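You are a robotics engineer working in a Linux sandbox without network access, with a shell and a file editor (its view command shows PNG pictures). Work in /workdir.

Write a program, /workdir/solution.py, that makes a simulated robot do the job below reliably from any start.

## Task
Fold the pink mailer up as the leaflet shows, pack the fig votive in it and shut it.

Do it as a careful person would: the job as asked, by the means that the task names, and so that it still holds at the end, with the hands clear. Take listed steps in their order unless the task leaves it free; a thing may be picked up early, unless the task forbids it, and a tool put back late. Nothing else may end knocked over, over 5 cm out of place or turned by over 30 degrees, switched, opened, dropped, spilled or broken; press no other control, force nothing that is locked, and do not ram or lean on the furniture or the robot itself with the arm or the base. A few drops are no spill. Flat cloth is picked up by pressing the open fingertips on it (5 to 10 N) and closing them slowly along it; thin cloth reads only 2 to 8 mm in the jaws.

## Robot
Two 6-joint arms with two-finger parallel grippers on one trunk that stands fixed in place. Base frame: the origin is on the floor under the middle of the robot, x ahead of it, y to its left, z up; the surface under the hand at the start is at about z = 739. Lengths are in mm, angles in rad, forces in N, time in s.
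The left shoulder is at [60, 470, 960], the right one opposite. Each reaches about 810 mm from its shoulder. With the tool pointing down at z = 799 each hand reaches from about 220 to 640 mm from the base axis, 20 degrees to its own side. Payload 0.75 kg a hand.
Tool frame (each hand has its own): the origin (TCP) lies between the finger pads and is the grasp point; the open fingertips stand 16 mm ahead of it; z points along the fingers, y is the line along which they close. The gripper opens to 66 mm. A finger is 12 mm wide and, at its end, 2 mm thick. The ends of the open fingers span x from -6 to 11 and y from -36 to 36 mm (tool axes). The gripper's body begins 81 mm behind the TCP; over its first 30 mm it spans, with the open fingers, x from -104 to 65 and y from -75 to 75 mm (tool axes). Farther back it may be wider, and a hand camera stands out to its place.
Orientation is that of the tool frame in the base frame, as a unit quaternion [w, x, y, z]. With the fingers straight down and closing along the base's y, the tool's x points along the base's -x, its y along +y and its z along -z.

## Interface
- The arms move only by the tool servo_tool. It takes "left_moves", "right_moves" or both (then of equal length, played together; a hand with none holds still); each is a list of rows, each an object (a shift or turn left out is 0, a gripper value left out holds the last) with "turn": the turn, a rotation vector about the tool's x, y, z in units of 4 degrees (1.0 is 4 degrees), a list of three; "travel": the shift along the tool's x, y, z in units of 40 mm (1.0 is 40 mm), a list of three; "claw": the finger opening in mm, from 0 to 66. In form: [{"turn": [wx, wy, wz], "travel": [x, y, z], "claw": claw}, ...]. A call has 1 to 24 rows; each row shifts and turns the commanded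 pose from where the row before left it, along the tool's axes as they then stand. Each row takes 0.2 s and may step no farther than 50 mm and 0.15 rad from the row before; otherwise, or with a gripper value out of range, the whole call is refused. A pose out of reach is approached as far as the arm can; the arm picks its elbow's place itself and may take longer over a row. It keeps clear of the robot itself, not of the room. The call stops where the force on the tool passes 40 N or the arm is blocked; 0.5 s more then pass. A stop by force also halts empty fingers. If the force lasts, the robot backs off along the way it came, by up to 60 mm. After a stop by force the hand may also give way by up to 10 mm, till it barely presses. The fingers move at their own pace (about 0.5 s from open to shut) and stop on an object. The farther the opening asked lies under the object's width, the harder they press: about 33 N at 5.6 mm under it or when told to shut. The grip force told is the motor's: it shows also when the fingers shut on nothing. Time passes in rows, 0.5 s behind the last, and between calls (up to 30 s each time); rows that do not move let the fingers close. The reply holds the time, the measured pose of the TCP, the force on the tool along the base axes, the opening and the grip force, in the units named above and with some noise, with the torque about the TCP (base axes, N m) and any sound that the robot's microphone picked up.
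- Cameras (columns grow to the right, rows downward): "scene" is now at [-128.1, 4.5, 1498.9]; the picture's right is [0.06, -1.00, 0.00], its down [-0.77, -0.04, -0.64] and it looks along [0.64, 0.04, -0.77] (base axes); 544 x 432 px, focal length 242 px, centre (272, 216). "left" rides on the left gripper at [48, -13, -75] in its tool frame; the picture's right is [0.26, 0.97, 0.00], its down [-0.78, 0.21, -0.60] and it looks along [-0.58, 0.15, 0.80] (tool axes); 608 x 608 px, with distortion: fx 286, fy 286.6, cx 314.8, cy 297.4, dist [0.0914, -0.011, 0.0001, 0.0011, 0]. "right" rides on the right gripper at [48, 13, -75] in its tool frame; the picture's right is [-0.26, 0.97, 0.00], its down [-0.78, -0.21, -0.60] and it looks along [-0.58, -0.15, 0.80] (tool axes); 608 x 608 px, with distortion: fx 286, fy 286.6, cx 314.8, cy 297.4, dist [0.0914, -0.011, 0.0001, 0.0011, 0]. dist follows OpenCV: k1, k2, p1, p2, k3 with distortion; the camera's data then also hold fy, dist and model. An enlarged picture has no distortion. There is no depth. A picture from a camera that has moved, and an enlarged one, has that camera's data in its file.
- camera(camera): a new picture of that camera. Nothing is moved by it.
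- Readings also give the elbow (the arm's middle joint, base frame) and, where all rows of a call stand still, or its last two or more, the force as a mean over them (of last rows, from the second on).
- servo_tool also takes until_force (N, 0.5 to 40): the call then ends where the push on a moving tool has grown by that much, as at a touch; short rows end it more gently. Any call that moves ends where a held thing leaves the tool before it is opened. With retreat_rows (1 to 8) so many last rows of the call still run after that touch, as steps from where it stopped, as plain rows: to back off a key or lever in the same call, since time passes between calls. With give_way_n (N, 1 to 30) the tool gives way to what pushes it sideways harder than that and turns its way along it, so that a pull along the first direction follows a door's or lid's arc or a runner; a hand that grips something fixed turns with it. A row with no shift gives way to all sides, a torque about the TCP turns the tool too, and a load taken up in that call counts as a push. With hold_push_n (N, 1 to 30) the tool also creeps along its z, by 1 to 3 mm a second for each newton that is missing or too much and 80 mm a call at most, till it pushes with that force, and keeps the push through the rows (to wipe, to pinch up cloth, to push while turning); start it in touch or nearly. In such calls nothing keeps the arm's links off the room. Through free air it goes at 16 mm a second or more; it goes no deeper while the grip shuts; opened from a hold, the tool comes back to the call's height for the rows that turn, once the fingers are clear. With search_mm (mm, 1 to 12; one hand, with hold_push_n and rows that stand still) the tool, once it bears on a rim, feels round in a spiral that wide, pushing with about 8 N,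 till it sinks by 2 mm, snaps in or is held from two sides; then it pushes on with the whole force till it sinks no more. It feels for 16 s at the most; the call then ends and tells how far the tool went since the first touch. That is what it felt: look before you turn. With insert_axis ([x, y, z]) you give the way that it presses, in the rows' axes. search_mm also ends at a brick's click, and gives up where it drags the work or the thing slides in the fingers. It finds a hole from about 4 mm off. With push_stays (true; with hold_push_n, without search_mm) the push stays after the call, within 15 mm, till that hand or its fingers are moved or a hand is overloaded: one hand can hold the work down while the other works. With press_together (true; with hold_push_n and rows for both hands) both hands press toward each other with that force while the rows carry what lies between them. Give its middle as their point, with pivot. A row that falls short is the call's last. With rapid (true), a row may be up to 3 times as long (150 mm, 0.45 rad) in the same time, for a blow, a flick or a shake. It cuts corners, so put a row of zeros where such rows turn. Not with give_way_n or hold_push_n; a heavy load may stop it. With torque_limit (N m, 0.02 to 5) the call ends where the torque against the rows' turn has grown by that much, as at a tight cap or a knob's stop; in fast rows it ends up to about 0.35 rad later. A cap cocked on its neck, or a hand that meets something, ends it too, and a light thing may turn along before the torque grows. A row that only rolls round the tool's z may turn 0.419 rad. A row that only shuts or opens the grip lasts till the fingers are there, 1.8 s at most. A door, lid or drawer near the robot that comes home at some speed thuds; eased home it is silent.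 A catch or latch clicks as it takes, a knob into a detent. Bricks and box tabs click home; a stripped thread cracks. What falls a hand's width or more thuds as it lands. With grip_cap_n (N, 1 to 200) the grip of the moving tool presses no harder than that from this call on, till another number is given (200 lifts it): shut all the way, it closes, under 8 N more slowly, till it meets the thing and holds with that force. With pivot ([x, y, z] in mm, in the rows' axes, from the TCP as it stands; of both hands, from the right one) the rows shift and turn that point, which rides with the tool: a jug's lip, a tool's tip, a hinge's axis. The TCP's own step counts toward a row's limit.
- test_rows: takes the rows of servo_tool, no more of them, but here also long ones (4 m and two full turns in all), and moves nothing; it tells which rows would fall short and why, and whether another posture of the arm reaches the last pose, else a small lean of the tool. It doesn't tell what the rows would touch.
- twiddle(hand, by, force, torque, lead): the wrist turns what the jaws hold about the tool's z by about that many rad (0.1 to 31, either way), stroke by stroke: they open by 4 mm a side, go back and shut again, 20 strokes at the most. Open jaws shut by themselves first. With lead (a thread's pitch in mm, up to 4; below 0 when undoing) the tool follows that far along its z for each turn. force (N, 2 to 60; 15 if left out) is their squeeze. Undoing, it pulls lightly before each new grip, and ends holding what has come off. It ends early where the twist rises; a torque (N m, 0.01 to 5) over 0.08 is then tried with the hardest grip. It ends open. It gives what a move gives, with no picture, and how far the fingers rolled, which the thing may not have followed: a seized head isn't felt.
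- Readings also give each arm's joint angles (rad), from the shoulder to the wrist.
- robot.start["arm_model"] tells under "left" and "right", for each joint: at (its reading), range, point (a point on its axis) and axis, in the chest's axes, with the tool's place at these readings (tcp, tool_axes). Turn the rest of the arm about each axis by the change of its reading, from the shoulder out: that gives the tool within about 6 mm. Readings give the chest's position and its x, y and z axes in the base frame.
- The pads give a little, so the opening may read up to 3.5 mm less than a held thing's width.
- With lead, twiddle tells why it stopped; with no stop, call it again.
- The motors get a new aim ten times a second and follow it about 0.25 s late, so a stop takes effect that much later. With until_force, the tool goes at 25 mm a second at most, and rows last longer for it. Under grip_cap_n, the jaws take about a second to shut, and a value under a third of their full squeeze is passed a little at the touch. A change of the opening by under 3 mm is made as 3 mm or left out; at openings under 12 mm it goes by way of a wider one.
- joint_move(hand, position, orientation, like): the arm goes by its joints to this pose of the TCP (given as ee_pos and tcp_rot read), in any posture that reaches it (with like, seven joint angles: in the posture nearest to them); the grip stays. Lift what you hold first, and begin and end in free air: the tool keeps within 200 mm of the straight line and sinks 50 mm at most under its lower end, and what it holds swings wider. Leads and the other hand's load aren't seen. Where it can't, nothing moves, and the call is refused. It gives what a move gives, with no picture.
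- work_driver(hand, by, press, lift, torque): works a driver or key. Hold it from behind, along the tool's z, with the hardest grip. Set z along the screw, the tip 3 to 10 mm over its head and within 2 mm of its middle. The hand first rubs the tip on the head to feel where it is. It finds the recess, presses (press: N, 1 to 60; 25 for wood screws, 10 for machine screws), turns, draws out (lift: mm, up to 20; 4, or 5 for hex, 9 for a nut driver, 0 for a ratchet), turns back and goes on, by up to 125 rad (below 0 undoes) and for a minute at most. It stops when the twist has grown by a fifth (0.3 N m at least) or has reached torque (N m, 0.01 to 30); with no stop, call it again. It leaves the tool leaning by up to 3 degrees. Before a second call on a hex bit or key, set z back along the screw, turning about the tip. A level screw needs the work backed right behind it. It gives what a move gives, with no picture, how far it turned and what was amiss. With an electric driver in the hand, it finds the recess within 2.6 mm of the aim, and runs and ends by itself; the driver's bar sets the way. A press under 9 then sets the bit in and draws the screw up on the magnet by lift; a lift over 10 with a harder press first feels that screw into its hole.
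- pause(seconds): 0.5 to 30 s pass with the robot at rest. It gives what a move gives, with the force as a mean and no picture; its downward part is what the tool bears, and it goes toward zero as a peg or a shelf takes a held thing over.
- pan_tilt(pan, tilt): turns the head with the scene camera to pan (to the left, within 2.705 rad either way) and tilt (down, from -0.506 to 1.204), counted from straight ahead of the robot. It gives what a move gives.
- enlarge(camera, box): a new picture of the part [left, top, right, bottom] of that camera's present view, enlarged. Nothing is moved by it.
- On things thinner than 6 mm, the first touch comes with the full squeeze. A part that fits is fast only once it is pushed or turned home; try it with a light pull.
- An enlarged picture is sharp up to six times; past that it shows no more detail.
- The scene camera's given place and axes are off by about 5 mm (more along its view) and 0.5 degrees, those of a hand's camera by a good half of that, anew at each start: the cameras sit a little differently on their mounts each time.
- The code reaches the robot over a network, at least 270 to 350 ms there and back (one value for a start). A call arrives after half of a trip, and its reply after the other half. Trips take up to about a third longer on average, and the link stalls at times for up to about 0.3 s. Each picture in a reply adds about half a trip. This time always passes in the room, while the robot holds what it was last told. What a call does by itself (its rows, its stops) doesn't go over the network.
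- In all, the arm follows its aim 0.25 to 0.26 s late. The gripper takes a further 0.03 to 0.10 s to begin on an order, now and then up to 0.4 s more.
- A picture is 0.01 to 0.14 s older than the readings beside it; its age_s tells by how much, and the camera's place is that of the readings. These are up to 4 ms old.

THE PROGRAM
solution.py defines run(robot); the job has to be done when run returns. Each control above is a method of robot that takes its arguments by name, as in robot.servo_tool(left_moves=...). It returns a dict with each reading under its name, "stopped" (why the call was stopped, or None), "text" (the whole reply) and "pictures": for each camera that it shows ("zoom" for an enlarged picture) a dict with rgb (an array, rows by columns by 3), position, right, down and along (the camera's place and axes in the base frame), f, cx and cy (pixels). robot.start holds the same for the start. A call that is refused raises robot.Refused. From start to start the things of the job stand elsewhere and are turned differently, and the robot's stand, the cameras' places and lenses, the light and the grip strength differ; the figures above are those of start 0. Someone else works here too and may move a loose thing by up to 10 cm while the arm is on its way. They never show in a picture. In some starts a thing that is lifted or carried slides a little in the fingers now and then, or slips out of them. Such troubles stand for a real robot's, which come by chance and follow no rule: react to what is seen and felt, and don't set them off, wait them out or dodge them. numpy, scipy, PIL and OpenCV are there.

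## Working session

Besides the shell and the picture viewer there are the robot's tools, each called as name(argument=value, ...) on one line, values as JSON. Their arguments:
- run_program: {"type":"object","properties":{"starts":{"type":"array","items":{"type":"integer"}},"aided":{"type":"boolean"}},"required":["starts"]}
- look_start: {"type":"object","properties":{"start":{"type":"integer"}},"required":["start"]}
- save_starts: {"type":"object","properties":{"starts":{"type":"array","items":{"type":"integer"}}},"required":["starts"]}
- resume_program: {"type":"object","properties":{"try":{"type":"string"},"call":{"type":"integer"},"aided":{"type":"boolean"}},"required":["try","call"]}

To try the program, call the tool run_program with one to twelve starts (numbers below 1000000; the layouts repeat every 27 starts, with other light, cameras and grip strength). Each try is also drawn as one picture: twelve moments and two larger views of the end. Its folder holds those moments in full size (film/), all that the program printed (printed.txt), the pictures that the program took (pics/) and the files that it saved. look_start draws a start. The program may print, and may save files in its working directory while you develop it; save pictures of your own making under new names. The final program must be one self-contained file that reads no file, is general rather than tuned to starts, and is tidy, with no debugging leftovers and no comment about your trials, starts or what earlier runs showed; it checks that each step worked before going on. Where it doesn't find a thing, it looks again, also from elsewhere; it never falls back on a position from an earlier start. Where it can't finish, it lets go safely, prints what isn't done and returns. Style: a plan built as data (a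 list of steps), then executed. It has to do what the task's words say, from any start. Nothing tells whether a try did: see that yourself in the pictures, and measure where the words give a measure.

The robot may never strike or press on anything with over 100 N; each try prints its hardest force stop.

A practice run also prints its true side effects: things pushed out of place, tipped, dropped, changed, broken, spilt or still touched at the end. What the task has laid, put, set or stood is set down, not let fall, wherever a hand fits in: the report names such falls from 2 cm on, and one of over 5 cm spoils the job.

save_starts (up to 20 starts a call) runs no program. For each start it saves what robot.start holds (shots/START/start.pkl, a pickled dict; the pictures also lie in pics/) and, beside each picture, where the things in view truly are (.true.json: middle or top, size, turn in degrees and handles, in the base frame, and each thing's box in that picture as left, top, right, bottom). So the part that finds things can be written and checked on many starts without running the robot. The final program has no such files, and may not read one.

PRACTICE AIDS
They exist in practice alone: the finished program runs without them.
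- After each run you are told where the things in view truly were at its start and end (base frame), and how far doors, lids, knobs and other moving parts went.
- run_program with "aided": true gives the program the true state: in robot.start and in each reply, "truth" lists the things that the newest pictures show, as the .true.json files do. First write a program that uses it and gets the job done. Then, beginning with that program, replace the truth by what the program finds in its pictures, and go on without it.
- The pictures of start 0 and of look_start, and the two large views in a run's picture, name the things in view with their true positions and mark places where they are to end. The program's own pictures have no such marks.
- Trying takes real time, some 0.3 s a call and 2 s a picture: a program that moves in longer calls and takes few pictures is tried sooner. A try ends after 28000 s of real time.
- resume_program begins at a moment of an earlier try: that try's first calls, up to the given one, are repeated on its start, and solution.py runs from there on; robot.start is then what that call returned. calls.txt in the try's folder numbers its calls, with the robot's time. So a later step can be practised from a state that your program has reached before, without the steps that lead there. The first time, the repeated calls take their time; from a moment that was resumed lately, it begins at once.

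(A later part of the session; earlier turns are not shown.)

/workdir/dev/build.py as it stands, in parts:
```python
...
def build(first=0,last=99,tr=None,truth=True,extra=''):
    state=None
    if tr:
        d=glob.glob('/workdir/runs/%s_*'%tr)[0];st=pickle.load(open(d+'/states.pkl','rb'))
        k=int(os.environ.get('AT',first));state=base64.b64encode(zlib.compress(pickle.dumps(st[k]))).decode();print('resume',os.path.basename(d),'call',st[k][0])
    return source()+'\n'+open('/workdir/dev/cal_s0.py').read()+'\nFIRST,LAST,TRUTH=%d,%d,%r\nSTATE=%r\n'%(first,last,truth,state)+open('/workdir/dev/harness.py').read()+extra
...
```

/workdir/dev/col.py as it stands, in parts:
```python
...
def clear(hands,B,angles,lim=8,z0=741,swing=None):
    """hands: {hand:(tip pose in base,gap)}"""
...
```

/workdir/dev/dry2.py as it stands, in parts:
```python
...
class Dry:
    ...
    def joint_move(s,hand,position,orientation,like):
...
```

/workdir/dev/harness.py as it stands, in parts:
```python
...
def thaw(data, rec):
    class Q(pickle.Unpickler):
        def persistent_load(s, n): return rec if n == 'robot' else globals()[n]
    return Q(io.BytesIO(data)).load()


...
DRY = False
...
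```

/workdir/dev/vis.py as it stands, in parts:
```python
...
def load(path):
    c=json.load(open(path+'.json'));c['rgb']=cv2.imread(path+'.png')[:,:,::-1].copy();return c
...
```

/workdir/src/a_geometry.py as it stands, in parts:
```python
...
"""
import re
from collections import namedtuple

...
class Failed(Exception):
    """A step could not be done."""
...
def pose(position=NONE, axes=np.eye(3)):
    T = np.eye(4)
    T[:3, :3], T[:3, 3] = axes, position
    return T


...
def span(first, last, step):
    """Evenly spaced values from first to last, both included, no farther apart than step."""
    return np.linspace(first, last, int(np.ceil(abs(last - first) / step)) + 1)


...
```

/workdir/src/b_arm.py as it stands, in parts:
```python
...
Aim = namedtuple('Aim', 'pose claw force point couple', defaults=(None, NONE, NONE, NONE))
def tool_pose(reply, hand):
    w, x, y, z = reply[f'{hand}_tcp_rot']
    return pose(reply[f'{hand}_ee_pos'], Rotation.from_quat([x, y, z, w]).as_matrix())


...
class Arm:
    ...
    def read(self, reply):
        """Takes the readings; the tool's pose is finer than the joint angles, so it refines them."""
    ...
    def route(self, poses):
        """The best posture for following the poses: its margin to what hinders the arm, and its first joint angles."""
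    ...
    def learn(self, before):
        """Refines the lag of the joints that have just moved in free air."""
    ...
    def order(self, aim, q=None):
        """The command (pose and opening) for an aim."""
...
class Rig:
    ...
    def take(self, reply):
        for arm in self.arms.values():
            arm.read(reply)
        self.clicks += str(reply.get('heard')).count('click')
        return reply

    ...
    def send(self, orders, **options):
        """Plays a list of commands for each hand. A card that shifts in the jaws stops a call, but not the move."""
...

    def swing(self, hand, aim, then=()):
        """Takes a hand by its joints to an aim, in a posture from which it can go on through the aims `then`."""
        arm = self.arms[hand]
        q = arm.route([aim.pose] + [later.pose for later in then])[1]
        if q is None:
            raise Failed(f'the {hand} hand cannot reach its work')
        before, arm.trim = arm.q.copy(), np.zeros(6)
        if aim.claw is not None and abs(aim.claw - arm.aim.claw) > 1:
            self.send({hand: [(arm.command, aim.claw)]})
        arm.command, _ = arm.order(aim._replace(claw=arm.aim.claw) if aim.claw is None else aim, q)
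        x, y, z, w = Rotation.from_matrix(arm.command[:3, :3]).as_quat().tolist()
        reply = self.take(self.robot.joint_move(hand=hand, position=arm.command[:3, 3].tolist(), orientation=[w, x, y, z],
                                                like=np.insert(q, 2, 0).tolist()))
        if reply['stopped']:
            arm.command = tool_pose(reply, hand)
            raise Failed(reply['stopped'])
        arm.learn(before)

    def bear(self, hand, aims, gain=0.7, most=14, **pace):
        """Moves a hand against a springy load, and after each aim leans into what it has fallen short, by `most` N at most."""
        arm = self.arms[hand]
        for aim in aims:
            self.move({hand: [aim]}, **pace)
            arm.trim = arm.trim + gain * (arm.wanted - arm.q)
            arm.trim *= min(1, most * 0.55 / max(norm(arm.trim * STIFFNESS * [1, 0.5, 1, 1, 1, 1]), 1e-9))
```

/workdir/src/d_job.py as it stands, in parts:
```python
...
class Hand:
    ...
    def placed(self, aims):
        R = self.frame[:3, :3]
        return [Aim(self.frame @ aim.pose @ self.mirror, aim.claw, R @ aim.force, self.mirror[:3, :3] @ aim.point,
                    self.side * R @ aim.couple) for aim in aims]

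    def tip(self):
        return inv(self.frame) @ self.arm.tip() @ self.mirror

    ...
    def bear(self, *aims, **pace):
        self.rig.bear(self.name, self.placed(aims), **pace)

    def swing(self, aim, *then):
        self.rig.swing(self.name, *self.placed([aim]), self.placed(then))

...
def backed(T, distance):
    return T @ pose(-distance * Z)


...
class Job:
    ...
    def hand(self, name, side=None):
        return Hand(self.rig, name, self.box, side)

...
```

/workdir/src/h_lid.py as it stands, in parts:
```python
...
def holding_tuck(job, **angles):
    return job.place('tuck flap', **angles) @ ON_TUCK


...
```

```bash
cd /workdir; cat src/h_lid.py src/p_plan.py dev/harness.py dev/build.py
```

```text
# ---------------------------------------------------------------- the lid

TUCK_CREASE = PANELS['tuck flap'].point
ON_TUCK = hand_at([50, TUCK_V + 30, CARD / 2], [-cos(20), -sin(20), 0], V)
# A fingertip's way from behind a wing until it is over-bent: its u and z on the flat lid, the hand's lean and nod.
WING_WAY = [(114, -18, 45, 0), (114, 2, 45, 2), (107, 22, 48, 10), (93, 36, 52, 17), (77, 40, 56, 22),
            (60, 35, 60, 26), (48, 24, 62, 28), (43, 14, 62, 28)]


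def holding_tuck(job, **angles):
    return job.place('tuck flap', **angles) @ ON_TUCK


def bend_tuck(job, name, lid, tuck):
    """Brings the lid and the tuck flap to these angles, by the flap, while bearing down along the lid."""
    hand = job.hand(name)

    def bearing(lid, tuck, press):
        T, place = holding_tuck(job, lid=lid, tuck_flap=tuck), job.place('lid', lid=lid)
        return Aim(pose(-0.5 * press * Z) @ T, 0, -press * Z, moved(inv(T) @ place, TUCK_CREASE + 50 * U))

    first = np.array([job.angles['lid'], job.angles['tuck flap']])
    steps = [first + ([lid, tuck] - first) * part for part in span(0, 1, 8 / abs([lid, tuck] - first).max())[1:]]
    hand.move(*[bearing(*angles, 2) for angles in steps], bearing(lid, tuck, 4), step=8, bend=4)
    job.angles.update({'lid': lid, 'tuck flap': tuck})


def take_tuck(job, name, *later):
    """Pinches the tuck flap from the side; `later` are angles of lid and flap that the hand must be able to reach."""
    hand = job.hand(name)
    outward = job.place('tuck flap')[:3, :3] @ -Z
    hand.reach(pose(3 * outward) @ holding_tuck(job), 26, back=60,
               then=[holding_tuck(job, lid=lid, tuck_flap=tuck) for lid, tuck in later], within=2)
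    hand.move(Aim(holding_tuck(job), 0), rest=3, grip_cap_n=200)
    say(job, 'holds')


def leave_tuck(job, name):
    hand = job.hand(name)
    hand.move(Aim(pose(job.place('tuck flap')[:3, :3] @ (-4 * Z)) @ holding_tuck(job), 16), rest=2)
    hand.leave(70)


def crease_tuck(job, bend=142, seconds=8):
    """The left hand pinches the tuck flap from the side and rolls it well past a right angle."""
    take_tuck(job, 'left', (-15, 70), (-15, bend))
    bend_tuck(job, 'left', -15, bend)
    say(job, 'bent')
    job.rig.wait(seconds)
    bend_tuck(job, 'left', -15, 66)
    say(job, 'back')


def fold_wing(job, side, seconds=4):
    """A fingertip pushes the wing round until it lies nearly flat on the lid, which the other hand holds."""
    hand, lid = job.hand(side), job.place('lid')

    def pushing(u, z, lean, nod):
        along = [-sin(lean) * cos(nod), -cos(lean) * cos(nod), -sin(nod)]
        return Aim(lid @ hand_at([u, LID_V + 62, z], along, -V), 0)

    aims = [pushing(*place) for place in WING_WAY]
    hand.reach(aims[0].pose, 0, back=60, then=[aim.pose for aim in aims], within=3)
    hand.move(*aims[1:], step=8, bend=4)
    say(job, 'pushed')
    job.rig.wait(seconds)
    hand.move(*aims[-2:2:-1], step=6, bend=4)
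    hand.leave(60)
    job.angles[f'{side} lid wing'] = 92
    say(job, 'left', snap=1)


def pass_tuck(job):
    """The right hand takes the tuck flap over from the left hand."""
    holder = job.hand('left')
    job.box = pose(job.box[:3, :3] @ ((holder.tip() - holding_tuck(job))[:3, 3] * [-1, 1, 1])) @ job.box
    take_tuck(job, 'right', (45, 66))
    leave_tuck(job, 'left')
    bend_tuck(job, 'right', job.angles['lid'] + 1, 66)
    say(job, 'passed')


def draw_lid(job):
    """Bends the lid forward until its wings are in the box; it springs back to about upright."""
    bend_tuck(job, 'right', 44, 66)
    say(job, 'drawn')
    job.rig.wait(3)
    bend_tuck(job, 'right', 16, 70)
    leave_tuck(job, 'right')
    job.park('right')
    job.park('left')
    job.look()


def on_corner(job, lid, tuck, gap=None, roll=0, u=25, leg=28, steep=45):
    """One fingertip on the lid and the other on the tuck flap, astride their crease; `roll` lifts the second one off."""
    on_lid = TUCK_CREASE + [u, -leg, -CARD / 2]
    across = moved(turn(U, tuck, TUCK_CREASE), TUCK_CREASE + [u, leg, -CARD / 2]) - on_lid
    out, gap = np.cross(unit(across), U), gap or norm(across)
    T = pose(unit(across) * gap / 2) @ hand_at(on_lid, -cos(steep) * U - sin(steep) * out, out, [-4.8, 0, 0])
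    return Aim(job.place('lid', lid=lid) @ turn(U, -roll, on_lid) @ T, gap)


def tuck_in(job, tuck=118):
    """The left hand squeezes the tuck flap inward, carries the lid down until the flap is behind the front wall, and presses it home."""
    hand, lid, first = job.hand('left'), job.angles['lid'], job.angles['tuck flap']
    wide = on_corner(job, lid - 4, first - 8, 62)
    hand.reach(wide.pose, wide.claw, back=60, then=[on_corner(job, angle, tuck).pose for angle in (lid, 45, 68)], within=2)
    say(job, 'astride')
    hand.move(*[on_corner(job, lid + 3, angle) for angle in span(first - 8, 90, 8)], step=4, bend=3)
    say(job, 'half')
    hand.move(*[on_corner(job, lid + 3, angle) for angle in span(97, tuck, 8)], step=4, bend=3)
    say(job, 'squeezed', snap=1)
    for angle in span(lid, 69, 12)[1:]:
        hand.move(*[on_corner(job, a, tuck) for a in (angle - 6, angle)], step=6, bend=3)
        say(job, 'lower')
    say(job, 'in', snap=1)
    hand.move(on_corner(job, 69, tuck, 44, 22), on_corner(job, 69, tuck, 56, 48), step=4, bend=4)
    say(job, 'off')
    for angle in (76, 83, 90, 93):
        hand.move(on_corner(job, angle, tuck, 56, 48 + angle - 69)._replace(force=-3 * Z * (angle > 85)), step=3, bend=3)
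        say(job, 'press')
    say(job, 'home', snap=1)
    hand.glide(Aim(pose(40 * Z) @ hand.aimed()), step=4)
    job.look()
    job.rig.wait(20)
    job.look()
PLAN = [
    ('lift the front wall', lift_front_wall),
    ('set the front wall', set_front_wall),
    ('heel the blank over', heel_blank),
    ('raise the back wall', raise_back_wall),
    ('square the blank up', square_up),
    ('hold with the left hand', hold_front, 'left'),
    ('fold the right back ear', fold_ear, 'right', 'back'),
    ('fold the right front ear', fold_ear, 'right', 'front'),
    ('let go with the left hand', let_go, 'left'),
    ('hold with the right hand', hold_front, 'right'),
    ('fold the left back ear', fold_ear, 'left', 'back'),
    ('fold the left front ear', fold_ear, 'left', 'front'),
    ('raise the left outer wall', raise_outer_wall, 'left'),
    ('let go with the right hand', let_go, 'right'),
    ('hold with the left hand', hold_front, 'left', 16),
    ('hold the right back ear', hold_ear, 'right'),
    ('let go with the left hand', let_go, 'left'),
    ('lock the left inner wall', lock_inner_wall, 'left'),
    ('let go with the right hand', let_go, 'right'),
    ('hold the left wall', hold_side, 'left'),
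    ('raise the right outer wall', raise_outer_wall, 'right'),
    ('lock the right inner wall', lock_inner_wall, 'right'),
    ('let go with the left hand', let_go, 'left'),
    ('take the votive', take_votive),
    ('put the votive in', put_votive),
    ('crease the tuck flap', crease_tuck),
    ('fold the right wing', fold_wing, 'right'),
    ('pass the tuck flap to the right hand', pass_tuck),
    ('fold the left wing', fold_wing, 'left'),
    ('draw the lid forward', draw_lid),
    ('tuck the lid in', tuck_in),
]


# ================================================================ development harness
import pickle, io, base64, zlib, traceback, sys


class Rec:
    def __init__(s, robot):
        s.r = robot; s.log = []; s.last = dict(robot.start); s.Refused = robot.Refused; s.start = robot.start; s.n = 0; s.told = {}
        s.log.append(('start', {}, s.slim(robot.start)))
    def slim(s, r):
        d = dict(r)
        d['pictures'] = {k: {**{a: b for a, b in p.items() if a != 'rgb'}, 'png': cv2.imencode('.png', p['rgb'][:, :, ::-1])[1]} for k, p in r.get('pictures', {}).items()}
        return d
    def __getattr__(s, n):
        def f(**k):
            r = getattr(s.r, n)(**k); s.n += 1; s.log.append((n, k, s.slim(r))); s.last.update(r)
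            if r['stopped']: print('   [%d stop: %s]' % (s.n, r['stopped'][11:75]))
            if r.get('heard') and not DRY: print('   [%d heard %s]' % (s.n, r['heard']))
            for m in re.findall(r'(\w+) hand out of reach[^(]*\(([^\n]*)', r['text']): print('   [%d %s short: %s]' % (s.n, m[0], m[1][-60:]))
            return r
        return f


def freeze(job):
    class P(pickle.Pickler):
        def persistent_id(s, o):
            if isinstance(o, Rec): return 'robot'
            if isinstance(o, type) and globals().get(o.__name__) is o and o.__module__ == Job.__module__: return o.__name__
    b = io.BytesIO(); P(b, 4).dump(job); return b.getvalue()


def thaw(data, rec):
    class Q(pickle.Unpickler):
        def persistent_load(s, n): return rec if n == 'robot' else globals()[n]
    return Q(io.BytesIO(data)).load()


SHORT = {'left': 'L', 'right': 'R', 'front': 'f', 'back': 'b', 'outer': 'o', 'inner': 'i', 'wall': '', 'ear': 'e', 'top': 't', 'lid': 'lid', 'wing': 'w', 'tuck': 'tuck', 'flap': ''}


def true_state(truth):
    T = {t['name']: t for t in truth or []}
    if 'pink mailer' not in T: return None, {}
    ang = {n[12:]: t['now'] for n, t in T.items() if n.startswith('pink mailer ') and 'now' in t}
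    m = T['pink mailer']; B = pose([m['centre'][0], m['centre'][1], 741.], spun(Z * np.radians(m['yaw'])))
    return B, ang


def say(job, msg, snap=0, show=None):
    r = job.rig.robot
    if DRY: return
    if snap:
        c = r.start['pictures']['scene'] if not hasattr(job, 'scene0') else job.scene0
        d = moved(job.box, [0, 20, 50]) - c['position']; z = d @ c['along']
        u, v = c['cx'] + c['f'] * (d @ c['right']) / z, c['cy'] + c['f'] * (d @ c['down']) / z; w = 210 * c['f'] / z
        r.enlarge(camera='scene', box=[int(u - w), int(v - w * .8), int(u + w), int(v + w * .8)])
    B, ang = true_state(r.last.get('truth')); s = ''
    if B is not None:
        m = [t for t in r.last['truth'] if t['name'] == 'pink mailer'][0]; d = inv(job.box) @ B
        s = 'box %d,%d,%d %d/%d ' % (*d[:2, 3].round(), m['centre'][2] - 742, round(np.degrees(spin_of(d[:3, :3])[2])), m['tilt'])
    old = r.told
    for t in r.last.get('truth') or []:
        if t['name'] == 'fig votive' and norm(np.array(t['centre']) - old.get('fig', t['centre'] + Z * 9)) > 1.5:
            s += 'fig %d,%d,%d/%d ' % (*moved(inv(job.box), t['centre']).round(), t['tilt']); old['fig'] = np.array(t['centre'])
    for n in PANELS:
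        if n in ang and (abs(ang[n] - old.get(n, 0)) > 1.2 or (show == 'all' and abs(ang[n]) > 1)):
            s += ''.join(SHORT[w] for w in n.split()) + '=%.0f ' % ang[n]; old[n] = ang[n]
    r.told = old
    for h, a in job.rig.arms.items():
        T = inv(job.box) @ a.tip()
        if T[2, 3] < 200 and show != 'all':
            R = job.box[:3, :3].T; e = R @ (a.tip() - a.aim.pose)[:3, 3]; w = np.degrees(R @ spin_of(a.tip()[:3, :3] @ a.aim.pose[:3, :3].T))
            f = lambda x: ','.join('%d' % round(c) for c in x)
            s += '|%s %s e%s r%s F%s g%.0f ' % (h[0], f(T[:3, 3]), f(e), f(w), f(R @ a.force), a.gap)
    print(msg, s)


def true_look(job, *panels, **kw):
    if DRY: return
    r = job.rig.robot
    say(job, 'look', snap=1, show='all')
    B, ang = true_state(r.last.get('truth'))
    if B is not None: job.box = B
    job.angles.update(ang)


def dev_run(robot):
    rec = Rec(robot); states = {}
    try:
        if STATE:
            rec.n, data = pickle.loads(zlib.decompress(base64.b64decode(STATE))); job = thaw(data, rec)
            if getattr(job, 'first_place', None) is None: job.first_place = pose([392, 53, 741.], spun(Z * np.radians(-45)))
        else:
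            job = Job(rec)
            job.scene0 = {k: np.array(v) if isinstance(v, list) else v for k, v in robot.start['pictures']['scene'].items() if k != 'rgb'}
            if TRUTH:
                job.first_place = job.box = true_state(robot.start['truth'])[0]
                for h, a in job.rig.arms.items():
                    if not DRY: a.offsets, a.stand = np.array(CAL[h][0]), np.array(CAL[h][1]); a.aim = Aim(a.tip(), a.gap)
                    job.park(h)
        robot.job = job
        if TRUTH and not hasattr(job, 'votive'):
            job.votive = np.array([[*t['centre'][:2], 750.] for t in robot.start['truth'] if t['name'] == 'fig votive'] + [[608, -151, 750.]])[0]
            job.other_votives = [job.votive + [-53, -67, 0], job.votive + [53, 67, 0]]
        for i, (name, action, *args) in list(enumerate(PLAN))[FIRST:LAST + 1]:
            states[i] = (rec.n, freeze(job)); robot.step = name
            if not DRY: print('== %d %s (call %d, t=%.0f)' % (i, name, rec.n, rec.last['t']))
            action(job, *args)
            states[i + 1] = (rec.n, freeze(job))
    except Failed as e: print('FAILED', e, [f'{f.name}:{f.lineno}' for f in traceback.extract_tb(sys.exc_info()[2])][1:-1])
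    except Exception: traceback.print_exc(file=sys.stdout)
    finally:
        if not DRY: pickle.dump(rec.log, open('log.pkl', 'wb')); pickle.dump(states, open('states.pkl', 'wb'))


run = dev_run
DRY = False
if TRUTH: Job.look = true_look
# build.py first last [try]  -> solution.py with the harness; with a try: resumes from its saved state
import sys,glob,pickle,zlib,base64,py_compile,os
def source(extra=''):
    return '\n\n'.join(open(f).read() for f in sorted(glob.glob('/workdir/src/*.py')))+extra
def build(first=0,last=99,tr=None,truth=True,extra=''):
    state=None
    if tr:
        d=glob.glob('/workdir/runs/%s_*'%tr)[0];st=pickle.load(open(d+'/states.pkl','rb'))
        k=int(os.environ.get('AT',first));state=base64.b64encode(zlib.compress(pickle.dumps(st[k]))).decode();print('resume',os.path.basename(d),'call',st[k][0])
    return source()+'\n'+open('/workdir/dev/cal_s0.py').read()+'\nFIRST,LAST,TRUTH=%d,%d,%r\nSTATE=%r\n'%(first,last,truth,state)+open('/workdir/dev/harness.py').read()+extra
if __name__=='__main__':
    a=sys.argv[1:];x=os.environ.get('X')
    open('/workdir/solution.py','w').write(build(int(a[0]),int(a[1]),a[2] if a[2:] else None,os.environ.get('TRUTH','1')=='1','\n'+open('/workdir/dev/'+x).read() if x else ''))
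    py_compile.compile('/workdir/solution.py',doraise=True)
```

resume_program(try="052_start0", call=298, aided=true)

```text
start 0: the program ran to its end; ended at 711 s after 21 calls; force stops 0; side effects: vt mailer flap is still touched; picture: runs/054_start0/film.png
truly, at the start (base frame, mm): pink mailer middle [392.0, 53.0, 742.0], turned -45.0 degrees; fig votive middle [608.0, -151.0, 768.0], turned 139.0 degrees; pink mailer inside top [395.0, 56.0, 744.0], turned -45.0 degrees; pink mailer left back ear middle [375.0, 191.0, 743.0], turned to -0.0 degrees (shut 90.0, open 0.0); pink mailer left lid wing middle [444.0, 244.0, 743.0], turned to 0.0 degrees (shut 90.0, open 0.0); pink mailer left outer wall middle [309.0, 137.0, 742.0], turned to -0.0 degrees (shut 90.0, open 0.0); pink mailer left wall top middle [286.0, 160.0, 742.0], turned to -0.0 degrees (shut 90.0, open 0.0); pink mailer back wall middle [453.0, 114.0, 743.0], turned to 0.2 degrees (shut 90.0, open 0.0); pink mailer left inner wall middle [263.0, 183.0, 742.0], turned to -0.0 degrees (shut 90.0, open 0.0); grey silicone mat middle [482.0, 125.0, 741.0], turned -135.0 degrees; pink mailer lid middle [513.0, 174.0, 743.0], turned to 0.1 degrees (shut 90.0, open 0.0); pink mailer right front ear middle [410.0, -84.0, 742.0], turned to 0.0 degrees (shut 90.0, open 0.0); pink mailer front wall middle [332.0, -7.0, 742.0], turned to 0.0 degrees (shut 90.0, open 0.0); pink mailer left front ear middle [255.0, 71.0, 742.0], turned to 0.0 degrees (shut 90.0, open 0.0); pink mailer tuck flap middle [570.0, 231.0, 744.0], turned to -0.0 degrees (shut 90.0, open 0.0); pink mailer right outer wall middle [476.0, -30.0, 742.0], turned to -0.0 degrees (shut 90.0, open 0.0)
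truly, at the end (base frame, mm): pink mailer middle [361.0, 46.0, 742.0], turned -91.0 degrees; fig votive middle [371.0, 24.0, 761.0], turned 106.0 degrees; pink mailer inside top [365.0, 46.0, 744.0], turned -91.0 degrees; pink mailer tuck flap middle [440.0, 44.0, 918.0], turned to 75.5 degrees (shut 90.0, open 0.0); pink mailer left lid wing middle [442.0, 143.0, 852.0], turned to -1.4 degrees (shut 90.0, open 0.0); pink mailer lid middle [439.0, 44.0, 852.0], turned to -24.7 degrees (shut 90.0, open 0.0); pink mailer right lid wing middle [417.0, -31.0, 861.0], turned to 92.9 degrees (shut 90.0, open 0.0); pink mailer right wall top middle [359.0, -39.0, 802.0], turned to 81.6 degrees (shut 90.0, open 0.0); pink mailer left wall top middle [363.0, 131.0, 802.0], turned to 82.6 degrees (shut 90.0, open 0.0); pink mailer left back ear middle [394.0, 130.0, 770.0], turned to 89.5 degrees (shut 90.0, open 0.0); pink mailer back wall middle [417.0, 45.0, 772.0], turned to 90.8 degrees (shut 90.0, open 0.0); pink mailer right outer wall middle [359.0, -43.0, 772.0], turned to 89.6 degrees (shut 90.0, open 0.0); pink mailer left inner wall middle [363.0, 127.0, 773.0], turned to 96.6 degrees (shut 90.0, open 0.0); pink mailer right inner wall middle [359.0, -35.0, 773.0], turned to 97.6 degrees (shut 90.0, open 0.0); pink mailer left outer wall middle [363.0, 134.0, 772.0], turned to 89.6 degrees (shut 90.0, open 0.0); pink mailer left front ear middle [331.0, 132.0, 771.0], turned to 89.5 degrees (shut 90.0, open 0.0)
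truly, parts that move: pink mailer left back ear turns from 90 (shut) to 0 (open) degrees: -0 at the start, -0 to 89.5 on the way, 89.5 at the end; pink mailer left lid wing turns from 90 (shut) to 0 (open) degrees: 0 at the start, -12.9 to 0 on the way, -1.4 at the end; pink mailer left outer wall turns from 90 (shut) to 0 (open) degrees: -0 at the start, -0 to 89.6 on the way, 89.6 at the end; pink mailer left wall top turns from 90 (shut) to 0 (open) degrees: -0 at the start, -0 to 82.6 on the way, 82.6 at the end; pink mailer back wall turns from 90 (shut) to 0 (open) degrees: 0.2 at the start, 0.2 to 90.8 on the way, 90.8 at the end; pink mailer left inner wall turns from 90 (shut) to 0 (open) degrees: -0 at the start, -0 to 96.6 on the way, 96.6 at the end; pink mailer lid turns from 90 (shut) to 0 (open) degrees: 0.1 at the start, -27.3 to 0.1 on the way, -24.7 at the end; pink mailer right front ear turns from 90 (shut) to 0 (open) degrees: 0 at the start, 0 to 89.5 on the way, 89.5 at the end
=650)
holds box -1,0,0 0/0 fig 22,11,20/0 f=89 b=89 lid=-27 Llidw=-1 Lo=90 Lt=83 Li=97 Ro=90 Rt=82 Ri=98 |l -50,122,184 e0,1,-1 r0,0,0 F2,10,0 g2 
bent box -2,-2,0 -1/0 fig 21,9,20/0 lid=-19 tuck=145 Llidw=-12 |l -50,66,146 e0,2,-1 r-1,0,0 F-2,-4,10 g2 
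back box -2,-5,0 0/0 fig 20,6,20/0 b=90 lid=-22 tuck=74 Llidw=-1 |l -52,68,180 e-2,3,-3 r0,1,1 F-1,-2,6 g2 
== 26 fold the right wing (call 308, t=687)
pushed box -3,-6,0 1/0 lid=-24 Rfe=90 Rlidw=158 |l -53,69,179 e-3,4,-4 r0,1,1 F0,1,4 g2 |r 44,61,122 e1,-2,-2 r0,0,0 F6,-6,3 g0 
left box -3,-6,0 1/0 tuck=75 Rlidw=93 |l -53,70,179 e-3,5,-4 r0,1,1 F0,2,4 g2 |r 139,35,167 e1,0,-1 r0,0,0 F-6,7,-3 g0 
== 27 pass the tuck flap to the right hand (call 317, t=709)
Traceback (most recent call last):
  File "solution.py", line 1147, in dev_run
    action(job, *args)
    ~~~~~~^^^^^^^^^^^^
  File "solution.py", line 948, in pass_tuck
    take_tuck(job, 'right', (45, 66))
    ~~~~~~~~~^^^^^^^^^^^^^^^^^^^^^^^^
  File "solution.py", line 903, in take_tuck
    hand.reach(pose(3 * outward) @ holding_tuck(job), 26, back=60,
    ~~~~~~~~~~^^^^^^^^^^^^^^^^^^^^^^^^^^^^^^^^^^^^^^^^^^^^^^^^^^^^
  File "solution.py", line 449, in reach
    self.swing(Aim(backed(T, back), claw), Aim(T), *map(Aim, then))
    ~~~~~~~~~~^^^^^^^^^^^^^^^^^^^^^^^^^^^^^^^^^^^^^^^^^^^^^^^^^^^^^
  File "solution.py", line 438, in swing
    self.rig.swing(self.name, *self.placed([aim]), self.placed(then))
    ~~~~~~~~~~~~~~^^^^^^^^^^^^^^^^^^^^^^^^^^^^^^^^^^^^^^^^^^^^^^^^^^^
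  File "solution.py", line 385, in swing
    reply = self.take(self.robot.joint_move(hand=hand, position=arm.command[:3, 3].tolist(), orientation=[w, x, y, z],
                      ~~~~~~~~~~~~~~~~~~~~~^^^^^^^^^^^^^^^^^^^^^^^^^^^^^^^^^^^^^^^^^^^^^^^^^^^^^^^^^^^^^^^^^^^^^^^^^^^
  File "solution.py", line 1055, in f
    r = getattr(s.r, n)(**k); s.n += 1; s.log.append((n, k, s.slim(r))); s.last.update(r)
Refused: it found no way there; nothing moved
```

```bash
cd /workdir; cat dev/k.py | head -30; cat dev/dry2.py; cat dev/col.py; tail -5 runs/054_start0/calls.txt | cut -c1-400
```

```text
# helpers for posture studies
from build import source
import pickle,json
exec(source());exec(open('/workdir/dev/col.py').read())
np.set_printoptions(suppress=True,linewidth=200,precision=2)
LAY={0:(392,53),1:(392,124),2:(322,124),5:(357,88),7:(357,159),8:(428,88)}
class R0:
    start=pickle.load(open('/workdir/shots/0/start.pkl','rb'))
def frame(x,y,yaw): return pose([x,y,741],spun(Z*np.radians(yaw)))
def follow(hand,poses):
    a=Arm(R0.start,hand)
    q=a.route(poses)[1]
    if q is None: return None
    out=[]
    for T in poses: q=a.joints_for(T,q);out.append(q)
    return np.array(out)
def brief(hand,poses):
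    Q=follow(hand,poses)
    if Q is None: return 'unreachable'
    return 'q2 %.2f..%.2f el %.2f..%.2f q4 %.1f..%.1f q5 %.2f..%.2f q6 %.1f..%.1f trunk %d'%(*[f(Q[:,j]) for j in (1,2,3,4,5) for f in (min,max)],min(trunk_gap(T@inv(TIP),hand) for T in poses))
job=Job(R0)
# kinematic dry run with clearance checks: dry2.py first last starts...
import sys,pickle,os,json
from build import build
a=sys.argv[1:];x=os.environ.get('X')
exec(build(0,int(a[1]),None,True,'\n'+open('/workdir/dev/'+x).read() if x else ''));DRY=True
exec(open('/workdir/dev/col.py').read())
W0=None
class Dry:
    class Refused(Exception): pass
    def __init__(s,n):
        s.start=pickle.load(open(f'/workdir/shots/{n}/start.pkl','rb'));s.K={h:Linkage(s.start,h) for h in SIGN}
        s.start['truth']=[t for c in('scene','left','right') for t in json.load(open(f'/workdir/shots/{n}/pics/000_{c}.true.json'))['things']]
        s.W=true_state(s.start['truth'])[0]
        s.q={h:np.array(s.start[h+'_joint angles'])[JOINTS] for h in s.K};s.T={h:tool_pose(s.start,h) for h in s.K};s.g={h:66 for h in s.K};s.t=0;s.n=0;s.step='';s.bad={};s.job=None;s.k=0
    def rep(s):
        r={'heard':'click','stopped':None,'text':'','pictures':{},'t':s.t};s.n+=1
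        for h in s.K:
            T=s.K[h].forward(s.q[h]);x,y,z,w=Rotation.from_matrix(T[:3,:3]).as_quat()
            r.update({h+'_ee_pos':T[:3,3].tolist(),h+'_tcp_rot':[w,x,y,z],h+'_joint angles':np.insert(s.q[h],2,0).tolist(),h+'_wrist_force':[0,0,0],h+'_finger_gap':max(s.g[h],2),h+'_grasp_force':0})
        return r
    def note(s,k,d):
        b=s.bad.setdefault(s.step,{});b[k]=min(b.get(k,1e9),d)
    def servo_tool(s,**k):
        n=max(len(k.get(h+'_moves',[])) for h in s.K)
        for i in range(n):
            for h in s.K:
                if h+'_moves' not in k: continue
                row=k[h+'_moves'][i];s.T[h]=s.T[h]@pose(np.array(row['travel'])*40,spun(np.array(row['turn'])*np.radians(4)));s.g[h]=row['claw']
                q,e=s.K[h].inverse(s.T[h],s.q[h])
                if abs(q-s.q[h]).max()>0.4: s.note(h[0]+' jump',-abs(q-s.q[h]).max()*100)
                if abs(q[4])<0.2: s.note(h[0]+' singular',abs(q[4])*100)
                if e>2: s.note(h[0]+' unreachable',-e)
                m=np.minimum(q-s.K[h].range[:,0],s.K[h].range[:,1]-q)
                if m.min()<.08: s.note(h[0]+' limit%d'%m.argmin(),m.min()*100)
                s.q[h]=q
                g=trunk_gap(s.T[h],h)
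                if g<8: s.note(h[0]+' cmd trunk',g)
            S=np.outer([-130,-165,-200],Z);g=norm(moved(s.T['left'],S)[:,None]-moved(s.T['right'],S),axis=2).min()
            if g<160: s.note('wrists',g)
            s.t+=.2
        return s.rep()
    def joint_move(s,hand,position,orientation,like):
        q0,q1=s.q[hand],np.array(like)[JOINTS];arm=s.job.rig.arms[hand] if s.job else None
        if os.environ.get('Q') and s.step and names.index(s.step)>=int(a[0]): print(s.step,hand,q0.round(1),q1.round(1))
        for p in span(0,1,.05):
            q=q0+(q1-q0)*p
            if arm and s.step:
                w=arm.wanted;arm.wanted=q;check(arm,'~');arm.wanted=w
                g=trunk_gap(s.K[hand].forward(q),hand)
                if g<8: s.note(hand[0]+' swing trunk',g)
        s.q[hand]=q1;s.T[hand]=s.K[hand].forward(q1);s.t+=3;return s.rep()
    def pause(s,seconds): s.t+=seconds;return s.rep()
    def __getattr__(s,n): return lambda **k:s.rep()
def scenery(W):
    pts=[(u,283+z*.35,z) for u in range(-200,121,15) for z in range(0,215,15)]
    out={'leaflet':np.array(pts,float),'votives':np.array([(u,v,z) for u in range(250,341,15) for v in range(-100,171,15) for z in (9,44)],float)}
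    return {k:moved(W,v) for k,v in out.items()}
_order=Arm.order
def order(arm,aim,q=None):
    out=_order(arm,aim,q);D.k+=1
    if D.k%2==0: check(arm)
    return out
def check(arm,sw=''):
    d=D;job=d.job
    if job is not None and d.step and names.index(d.step)>=int(a[0]):
        H={h:(b.tip(b.wanted),max(b.aim.claw,3)) for h,b in job.rig.arms.items()}
        key=np.r_[H['left'][0][:3].ravel(),H['right'][0][:3].ravel()]
        if abs(key-getattr(order,'key',0)).max()>.03:
            order.key=key
            for k,v in clear(H,job.box,job.angles,swing=sw and arm.hand):
                if 'fing' not in k or k[0]=='L' or os.environ.get('FING') or (sw and k[0]==arm.hand[0]): d.note(sw+k,v)
            for n,p in scenery(d.W).items():
                if n=='votives' and 'votive' in d.step: continue
                for k,v in hand_parts(arm.hand,H[arm.hand][1]).items():
                    g=sd(moved(H[arm.hand][0],v),p)
                    if g<12: d.note(sw+'%s %s/%s'%(arm.hand[0],k,n),g)
Arm.order=order
_init=Arm.__init__
def init(s,*k): _init(s,*k);s.lag[:]=0;s.lag_doubt[:]=0
Arm.__init__=init;Arm.learn=lambda s,b:None
PLAN=[('%d %s'%(i,p[0]),*p[1:]) for i,p in enumerate(PLAN)];names=[p[0] for p in PLAN]
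for n in a[2:] or [0,1,2,5,7,8]:
    D=Dry(int(n));dev_run(D);print('start',n,D.W[:2,3],D.n,'calls',round(D.t),'s')
    for st,b in D.bad.items():
        if st and names.index(st)>=int(a[0]): print('   ',st+':','; '.join('%s %d'%kv for kv in b.items()))
# clearance checks between hands, card, table and trunk
from scipy.spatial import ConvexHull
def _box(x,y,z): return np.array([(a,b,c) for a in x for b in y for c in z],float)
def hand_parts(hand,gap):
    P={};m=-SIGN[hand]
    for s in (-1,1):
        t=75;a=_box([-1.1,8.5],[gap/2,gap/2+2],[16]);b=_box([-1.1-.342*t,8.5+.226*t],[gap/2+.09*t,gap/2+2+.36*t],[16-t])
        P['fing%+d'%s]=np.vstack([a,b,_box([-20,20],[gap/2+5,gap/2+35],[-81]),_box([-20,20],[gap/2+35],[-58])])*[1,s,1]
    P['rail']=_box([-20,20],[-75,75],[-81,-100]);P['body']=_box([-30,30],[-35,35],[-95,-200])
    P['cam']=np.vstack([_box([35],[-36,10],[-86]),_box([65],[-36,10],[-64]),_box([50],[-36,10],[-108]),_box([80],[-36,10],[-86])])*[1,m,1]
    P['dummy']=np.vstack([_box([-63,-111],[-22,22],[-96,-134]),_box([-20],[-22,22],[-96,-134])])
    return {k:v-TIP[:3,3] for k,v in P.items()}
def surf(Vx,step=7):
    H=ConvexHull(Vx);out=[]
    for s in H.simplices:
        a,b,c=Vx[s];n=int(max(norm(a-b),norm(a-c),norm(b-c))/step)+1
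        out+=[a+(b-a)*i/n+(c-a)*j/n for i in range(n+1) for j in range(n+1-i)]
    return np.unique(np.round(out,1),axis=0)
_pp={}
def panel_pts(n):
    if n not in _pp:
        o=PANELS[n].outline;_pp[n]=surf(np.vstack([o+[0,0,1.5],o-[0,0,1.5]]),5)
    return _pp[n]
def sd(Vx,pts):
    E=ConvexHull(Vx).equations;return (pts@E[:,:3].T+E[:,3]).max(1).min()
BALLS=np.array([[0,35,10,66],[0,-35,10,66],[6,39,-41,83],[6,-39,-41,83],[9,-34,-93,103],[-28,64,-38,54],[-28,-64,-38,54],[3,37,-15,74],[3,-37,-15,74],[4,-17,-111,62.]])
def trunk_gap(T,h):
    W=moved(T,BALLS[:,:3]*[1,-SIGN[h],1]);return (np.hypot(np.maximum(W[:,0]-121,0),np.maximum(W[:,2]-801,0))-BALLS[:,3]).min()
def clear(hands,B,angles,lim=8,z0=741,swing=None):
    """hands: {hand:(tip pose in base,gap)}"""
    out=[];PL=folded(angles);H={h:{k:moved(T,v) for k,v in hand_parts(h,g).items()} for h,(T,g) in hands.items()}
    for h in H:
        g=trunk_gap(hands[h][0]@inv(TIP),h)
        if g<lim: out.append((h[0]+' trunk',g))
        for k,v in H[h].items():
            if k[0]!='f' and v[:,2].min()-z0<lim: out.append((h[0]+' %s/table'%k,v[:,2].min()-z0))
            for n in PANELS:
                p=moved(B@PL[n],panel_pts(n))
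                if norm(p.mean(0)-v.mean(0))>200: continue
                d=sd(v,p)
                if d<(15 if swing==h else lim if k[0]!='f' else -2.5): out.append((h[0]+' %s/%s'%(k,n),d))
    if len(H)==2:
        for k,v in H['left'].items():
            p=None
            for j,w in H['right'].items():
                if norm(v.mean(0)-w.mean(0))>190: continue
                p=surf(v,10) if p is None else p;d=sd(w,p)
                if d<lim+7: out.append(('L%s/R%s'%(k,j),d))
    return out
314 704.5 s pause
315 707.7 s servo_tool
316 709.3 s servo_tool
317 709.6 s enlarge
318 711.0 s servo_tool
```

```bash
cd /workdir; python3 - <<'E'
import pickle,numpy as np
np.set_printoptions(precision=2,suppress=True,linewidth=200)
for run in ('053','054'):
    L=pickle.load(open(f'runs/{run}_start0/log.pkl','rb'))
    for i,(n,k,r) in enumerate(L):
        if n=='joint_move': print(run,i,k['hand'],np.array(k['position']),np.array(k['like']),'prev',np.array([x for x in L[:i] if k['hand']+'_joint angles' in x[2]][-1][2][k['hand']+'_joint angles']))
    print('last',np.array(L[-2][2]['right_joint angles']),np.array(L[-2][2]['right_ee_pos']),np.array(L[-2][2]['left_ee_pos']))
E
```

```text
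053 3 left [441.71 120.28 945.11] [0.42 0.7  0.   1.23 0.97 1.53 2.09] prev [ 0.36  0.22  0.    2.01  1.14  0.81 -1.47]
last [ 0.8   0.52  0.    2.33 -0.46 -1.35  1.67] [324.2 -73.7 911.7] [335.6  85.8 857.4]
054 2 left [507.07 160.35 947.93] [0.26 0.67 0.   1.43 1.32 1.33 1.61] prev [ 0.58 -0.2   0.    1.93  0.02  1.22 -0.4 ]
054 12 right [ 467.34 -125.48  905.29] [ 0.45  0.58  0.    1.46  0.87  1.09 -1.43] prev [ 0.58 -0.2   0.    1.96 -0.03  1.21 -0.45]Traceback (most recent call last):
  File "<stdin>", line 7, in <module>
KeyError: 'right_joint angles'
```

```bash
cd /workdir/dev; cat > thawk.py <<'E'
# load a saved state locally: from thawk import *; job=state('054',27)
from build import build
import glob,pickle
exec(build(0,0,None,True));DRY=True
exec(open('/workdir/dev/col.py').read())
np.set_printoptions(suppress=True,linewidth=200,precision=2)
class Stop(Exception): pass
class Fake:
    Refused=Stop
    def __getattr__(s,n):
        def f(**k): print(n,{a:np.round(b,2) if isinstance(b,list) and not isinstance(b[0],dict) else '' for a,b in k.items()});raise Stop
        return f
def state(tr,k):
    d=glob.glob('/workdir/runs/%s_*'%tr)[0];return thaw(pickle.load(open(d+'/states.pkl','rb'))[k][1],Fake())
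E
python3 - <<'E'
from thawk import *
job=state('054',27)
for h,a in job.rig.arms.items(): print(h,a.q,a.tip()[:3,3])
holder = job.hand('left')
job.box = pose(job.box[:3, :3] @ ((holder.tip() - holding_tuck(job))[:3, 3] * [-1, 1, 1])) @ job.box
h=job.hand('right')
T=backed(holding_tuck(job),60)
P=[a.pose for a in h.placed([Aim(T),Aim(holding_tuck(job)),Aim(holding_tuck(job,lid=45,tuck_flap=66))])]
m,q=h.arm.route(P);print(m,q,P[0][:3,3],job.angles['lid'],job.angles['tuck flap'])
q0=h.arm.q
for p in span(0,1,.1):
    T=h.arm.tip(q0+(q-q0)*p);print(T[:3,3],T[:3,2],[(k,round(v)) for k,v in clear({'right':(T,26),'left':(holder.arm.tip(),3)},job.box,job.angles,lim=40) if k[0]=='L' or 'trunk' in k])
E
```

```text
left [ 0.5   0.44  2.04  2.06  0.89 -0.29] [438.57  93.56 920.05]
right [ 0.63  0.26  1.99  1.24  0.56 -1.46] [397.22 -96.99 908.48]
0.12103304247890487 [ 0.63  0.41  2.08 -0.93 -0.9   2.73] [417.42 -62.18 933.27] -15 66
[397.22 -96.99 908.48] [ 0.14  0.75 -0.65] []
[ 416.09 -124.11  880.34] [ 0.24  0.62 -0.74] []
[ 439.22 -147.66  864.79] [ 0.35  0.51 -0.78] []
[ 463.77 -163.84  860.79] [ 0.47  0.44 -0.77] []
[ 486.26 -170.11  866.24] [ 0.58  0.41 -0.71] []
[ 502.97 -165.57  878.24] [ 0.66  0.43 -0.62] []
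[ 510.48 -151.11  893.53] [ 0.7   0.5  -0.52] []
[ 506.2  -129.34  908.9 ] [ 0.68  0.6  -0.42] []
[ 488.83 -104.19  921.67] [ 0.61  0.72 -0.33] []
[458.65 -80.27 930.03] [ 0.48  0.84 -0.26] []
[417.41 -62.17 933.27] [ 0.29  0.93 -0.22] []
```

```bash
cd /workdir; python3 - <<'E'
import re
p='src/b_arm.py';s=open(p).read()
old=s[s.index("    def swing(self, hand, aim, then=()):"):s.index("    def bear(self, hand")]
new='''    def swing(self, hand, aim, then=()):
        """Takes a hand by its joints to an aim, in a posture from which it can go on through the aims `then`.

        Tells whether the robot found a way there."""
        arm = self.arms[hand]
        q = arm.route([aim.pose] + [later.pose for later in then])[1]
        if q is None:
            return False
        if aim.claw is not None and abs(aim.claw - arm.aim.claw) > 1:
            arm.aim = arm.aim._replace(claw=aim.claw)
            self.send({hand: [(arm.command, aim.claw)]})
        before, kept, arm.trim = arm.q.copy(), copy.deepcopy(vars(arm)), np.zeros(6)
        arm.command, _ = arm.order(aim._replace(claw=arm.aim.claw), q)
        x, y, z, w = Rotation.from_matrix(arm.command[:3, :3]).as_quat().tolist()
        try:
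            reply = self.take(self.robot.joint_move(hand=hand, position=arm.command[:3, 3].tolist(),
                                                    orientation=[w, x, y, z], like=np.insert(q, 2, 0).tolist()))
        except self.robot.Refused:
            vars(arm).update(kept)
            return False
        if reply['stopped']:
            arm.command = tool_pose(reply, hand)
            raise Failed(reply['stopped'])
        arm.learn(before)
        return True

'''
s=s.replace(old,new);open(p,'w').write(s)
p='src/a_geometry.py';s=open(p).read();s=s.replace("import re\n","import copy\nimport re\n");open(p,'w').write(s)
p='src/d_job.py';s=open(p).read()
s=s.replace('''        self.rig.swing(self.name, *self.placed([aim]), self.placed(then))
''','''        return self.rig.swing(self.name, *self.placed([aim]), self.placed(then))
''')
s=s.replace('''        self.swing(Aim(backed(T, back), claw), Aim(T), *map(Aim, then))
''','''        if not any(self.swing(Aim(backed(T, back + more), claw), Aim(T), *map(Aim, then)) for more in (0, 40, 90)):
            raise Failed(f'the {self.name} hand finds no way to its work')
''')
open(p,'w').write(s)
p='dev/harness.py';s=open(p).read()
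s=s.replace("            r = getattr(s.r, n)(**k); s.n += 1;","            try: r = getattr(s.r, n)(**k)\n            except s.Refused as e: print('   [refused %s: %s]' % (n, e)); raise\n            s.n += 1;")
open(p,'w').write(s)
E
python3 dev/build.py 27 30 054
```

```text
resume 054_start0 call 317
```

resume_program(try="054_start0", call=317, aided=true)

```text
start 0: the program ran to its end; ended at 767 s after 25 calls; force stops 0; side effects: vt mailer on the floor; picture: runs/055_start0/film.png
truly, at the start (base frame, mm): pink mailer middle [392.0, 53.0, 742.0], turned -45.0 degrees; fig votive middle [608.0, -151.0, 768.0], turned 139.0 degrees; pink mailer inside top [395.0, 56.0, 744.0], turned -45.0 degrees; pink mailer left back ear middle [375.0, 191.0, 743.0], turned to -0.0 degrees (shut 90.0, open 0.0); pink mailer left lid wing middle [444.0, 244.0, 743.0], turned to 0.0 degrees (shut 90.0, open 0.0); pink mailer left outer wall middle [309.0, 137.0, 742.0], turned to -0.0 degrees (shut 90.0, open 0.0); pink mailer left wall top middle [286.0, 160.0, 742.0], turned to -0.0 degrees (shut 90.0, open 0.0); pink mailer back wall middle [453.0, 114.0, 743.0], turned to 0.2 degrees (shut 90.0, open 0.0); pink mailer left inner wall middle [263.0, 183.0, 742.0], turned to -0.0 degrees (shut 90.0, open 0.0); grey silicone mat middle [482.0, 125.0, 741.0], turned -135.0 degrees; pink mailer lid middle [513.0, 174.0, 743.0], turned to 0.1 degrees (shut 90.0, open 0.0); pink mailer right front ear middle [410.0, -84.0, 742.0], turned to 0.0 degrees (shut 90.0, open 0.0); pink mailer front wall middle [332.0, -7.0, 742.0], turned to 0.0 degrees (shut 90.0, open 0.0); pink mailer left front ear middle [255.0, 71.0, 742.0], turned to 0.0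 degrees (shut 90.0, open 0.0); pink mailer tuck flap middle [570.0, 231.0, 744.0], turned to -0.0 degrees (shut 90.0, open 0.0); pink mailer right outer wall middle [476.0, -30.0, 742.0], turned to -0.0 degrees (shut 90.0, open 0.0)
truly, at the end (base frame, mm): pink mailer middle [116.0, -447.0, 61.0], turned -68.0 degrees; fig votive middle [134.0, -418.0, 23.0], turned -131.0 degrees; rose votive middle [537.0, -203.0, 767.0], turned 126.0 degrees; stencil wallet middle [530.0, 537.0, 904.0], turned -135.0 degrees; grey silicone mat middle [482.0, 124.0, 741.0], turned -135.0 degrees; cling film box middle [432.0, 636.0, 930.0], turned -135.0 degrees; baking paper roll middle [476.0, 610.0, 886.0], turned -135.0 degrees; olive craft mat middle [610.0, 387.0, 740.0], turned -135.0 degrees; votive board middle [609.0, -145.0, 746.0], turned 131.0 degrees; mailer leaflet middle [711.0, 273.0, 874.0], turned -45.0 degrees; grey woven basket middle [497.0, 649.0, 858.0], turned -135.0 degrees
truly, parts that move: pink mailer left back ear turns from 90 (shut) to 0 (open) degrees: -0 at the start, -0 to 89.5 on the way, 89.5 at the end; pink mailer left lid wing turns from 90 (shut) to 0 (open) degrees: 0 at the start, -12.9 to 168 on the way, 98.1 at the end; pink mailer left outer wall turns from 90 (shut) to 0 (open) degrees: -0 at the start, -0 to 89.6 on the way, 89.6 at the end; pink mailer left wall top turns from 90 (shut) to 0 (open) degrees: -0 at the start, -0 to 82.6 on the way, 82.6 at the end; pink mailer back wall turns from 90 (shut) to 0 (open) degrees: 0.2 at the start, 0.2 to 91.3 on the way, 90 at the end; pink mailer left inner wall turns from 90 (shut) to 0 (open) degrees: -0 at the start, -0 to 96.6 on the way, 96.6 at the end; pink mailer lid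 turns from 90 (shut) to 0 (open) degrees: 0.1 at the start, -29 to 66.8 on the way, 25.7 at the end; pink mailer right front ear turns from 90 (shut) to 0 (open) degrees: 0 at the start, 0 to 89.5 on the way, 89.5 at the end
== 27 pass the tuck flap to the right hand (call 317, t=710)
holds box 0,-12,0 1/0 fig 23,0,26/0 b=91 lid=-26 tuck=76 Lbe=90 Llidw=-1 Lo=90 Lt=83 Li=97 Rlidw=93 Ro=90 Rt=82 Ri=98 |l -50,65,185 e-3,5,-5 r0,1,1 F0,1,5 g2 |r 49,66,187 e-1,1,1 r1,0,0 F-1,2,4 g2 
passed box 0,-12,0 1/0 f=89 tuck=78 |r 50,66,186 e0,3,2 r0,0,0 F-3,5,8 g2 
== 28 fold the left wing (call 325, t=725)
pushed box 0,-13,1 0/0 fig 24,-1,27/1 lid=-28 tuck=81 Llidw=168 |l -45,60,122 e-2,-1,-2 r0,0,0 F-3,-7,3 g0 |r 52,68,184 e2,5,1 r0,0,-1 F0,4,8 g2 
left box 1,-14,1 0/0 Llidw=98 Rfe=90 |l -139,33,167 e-1,0,-1 r0,0,0 F3,7,-4 g0 |r 53,68,183 e3,5,0 r0,0,-1 F-1,3,8 g2 
== 29 draw the lid forward (call 334, t=746)
drawn box -2,-9,19 0/20 fig 22,9,40/20 lid=67 tuck=63 |l -139,32,167 e-1,0,-1 r0,0,0 F2,5,-4 g0 |r 49,-46,127 e-1,-1,-2 r0,-1,0 F6,-3,8 g2 
   [340 heard thud, thud, thud, thud]
   [341 heard thud]
look box 501,-238,-681 24/89 fig 472,-221,-712/180 
== 30 tuck the lid in (call 342, t=767)
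FAILED the left hand finds no way to its work ['tuck_in:989']
```

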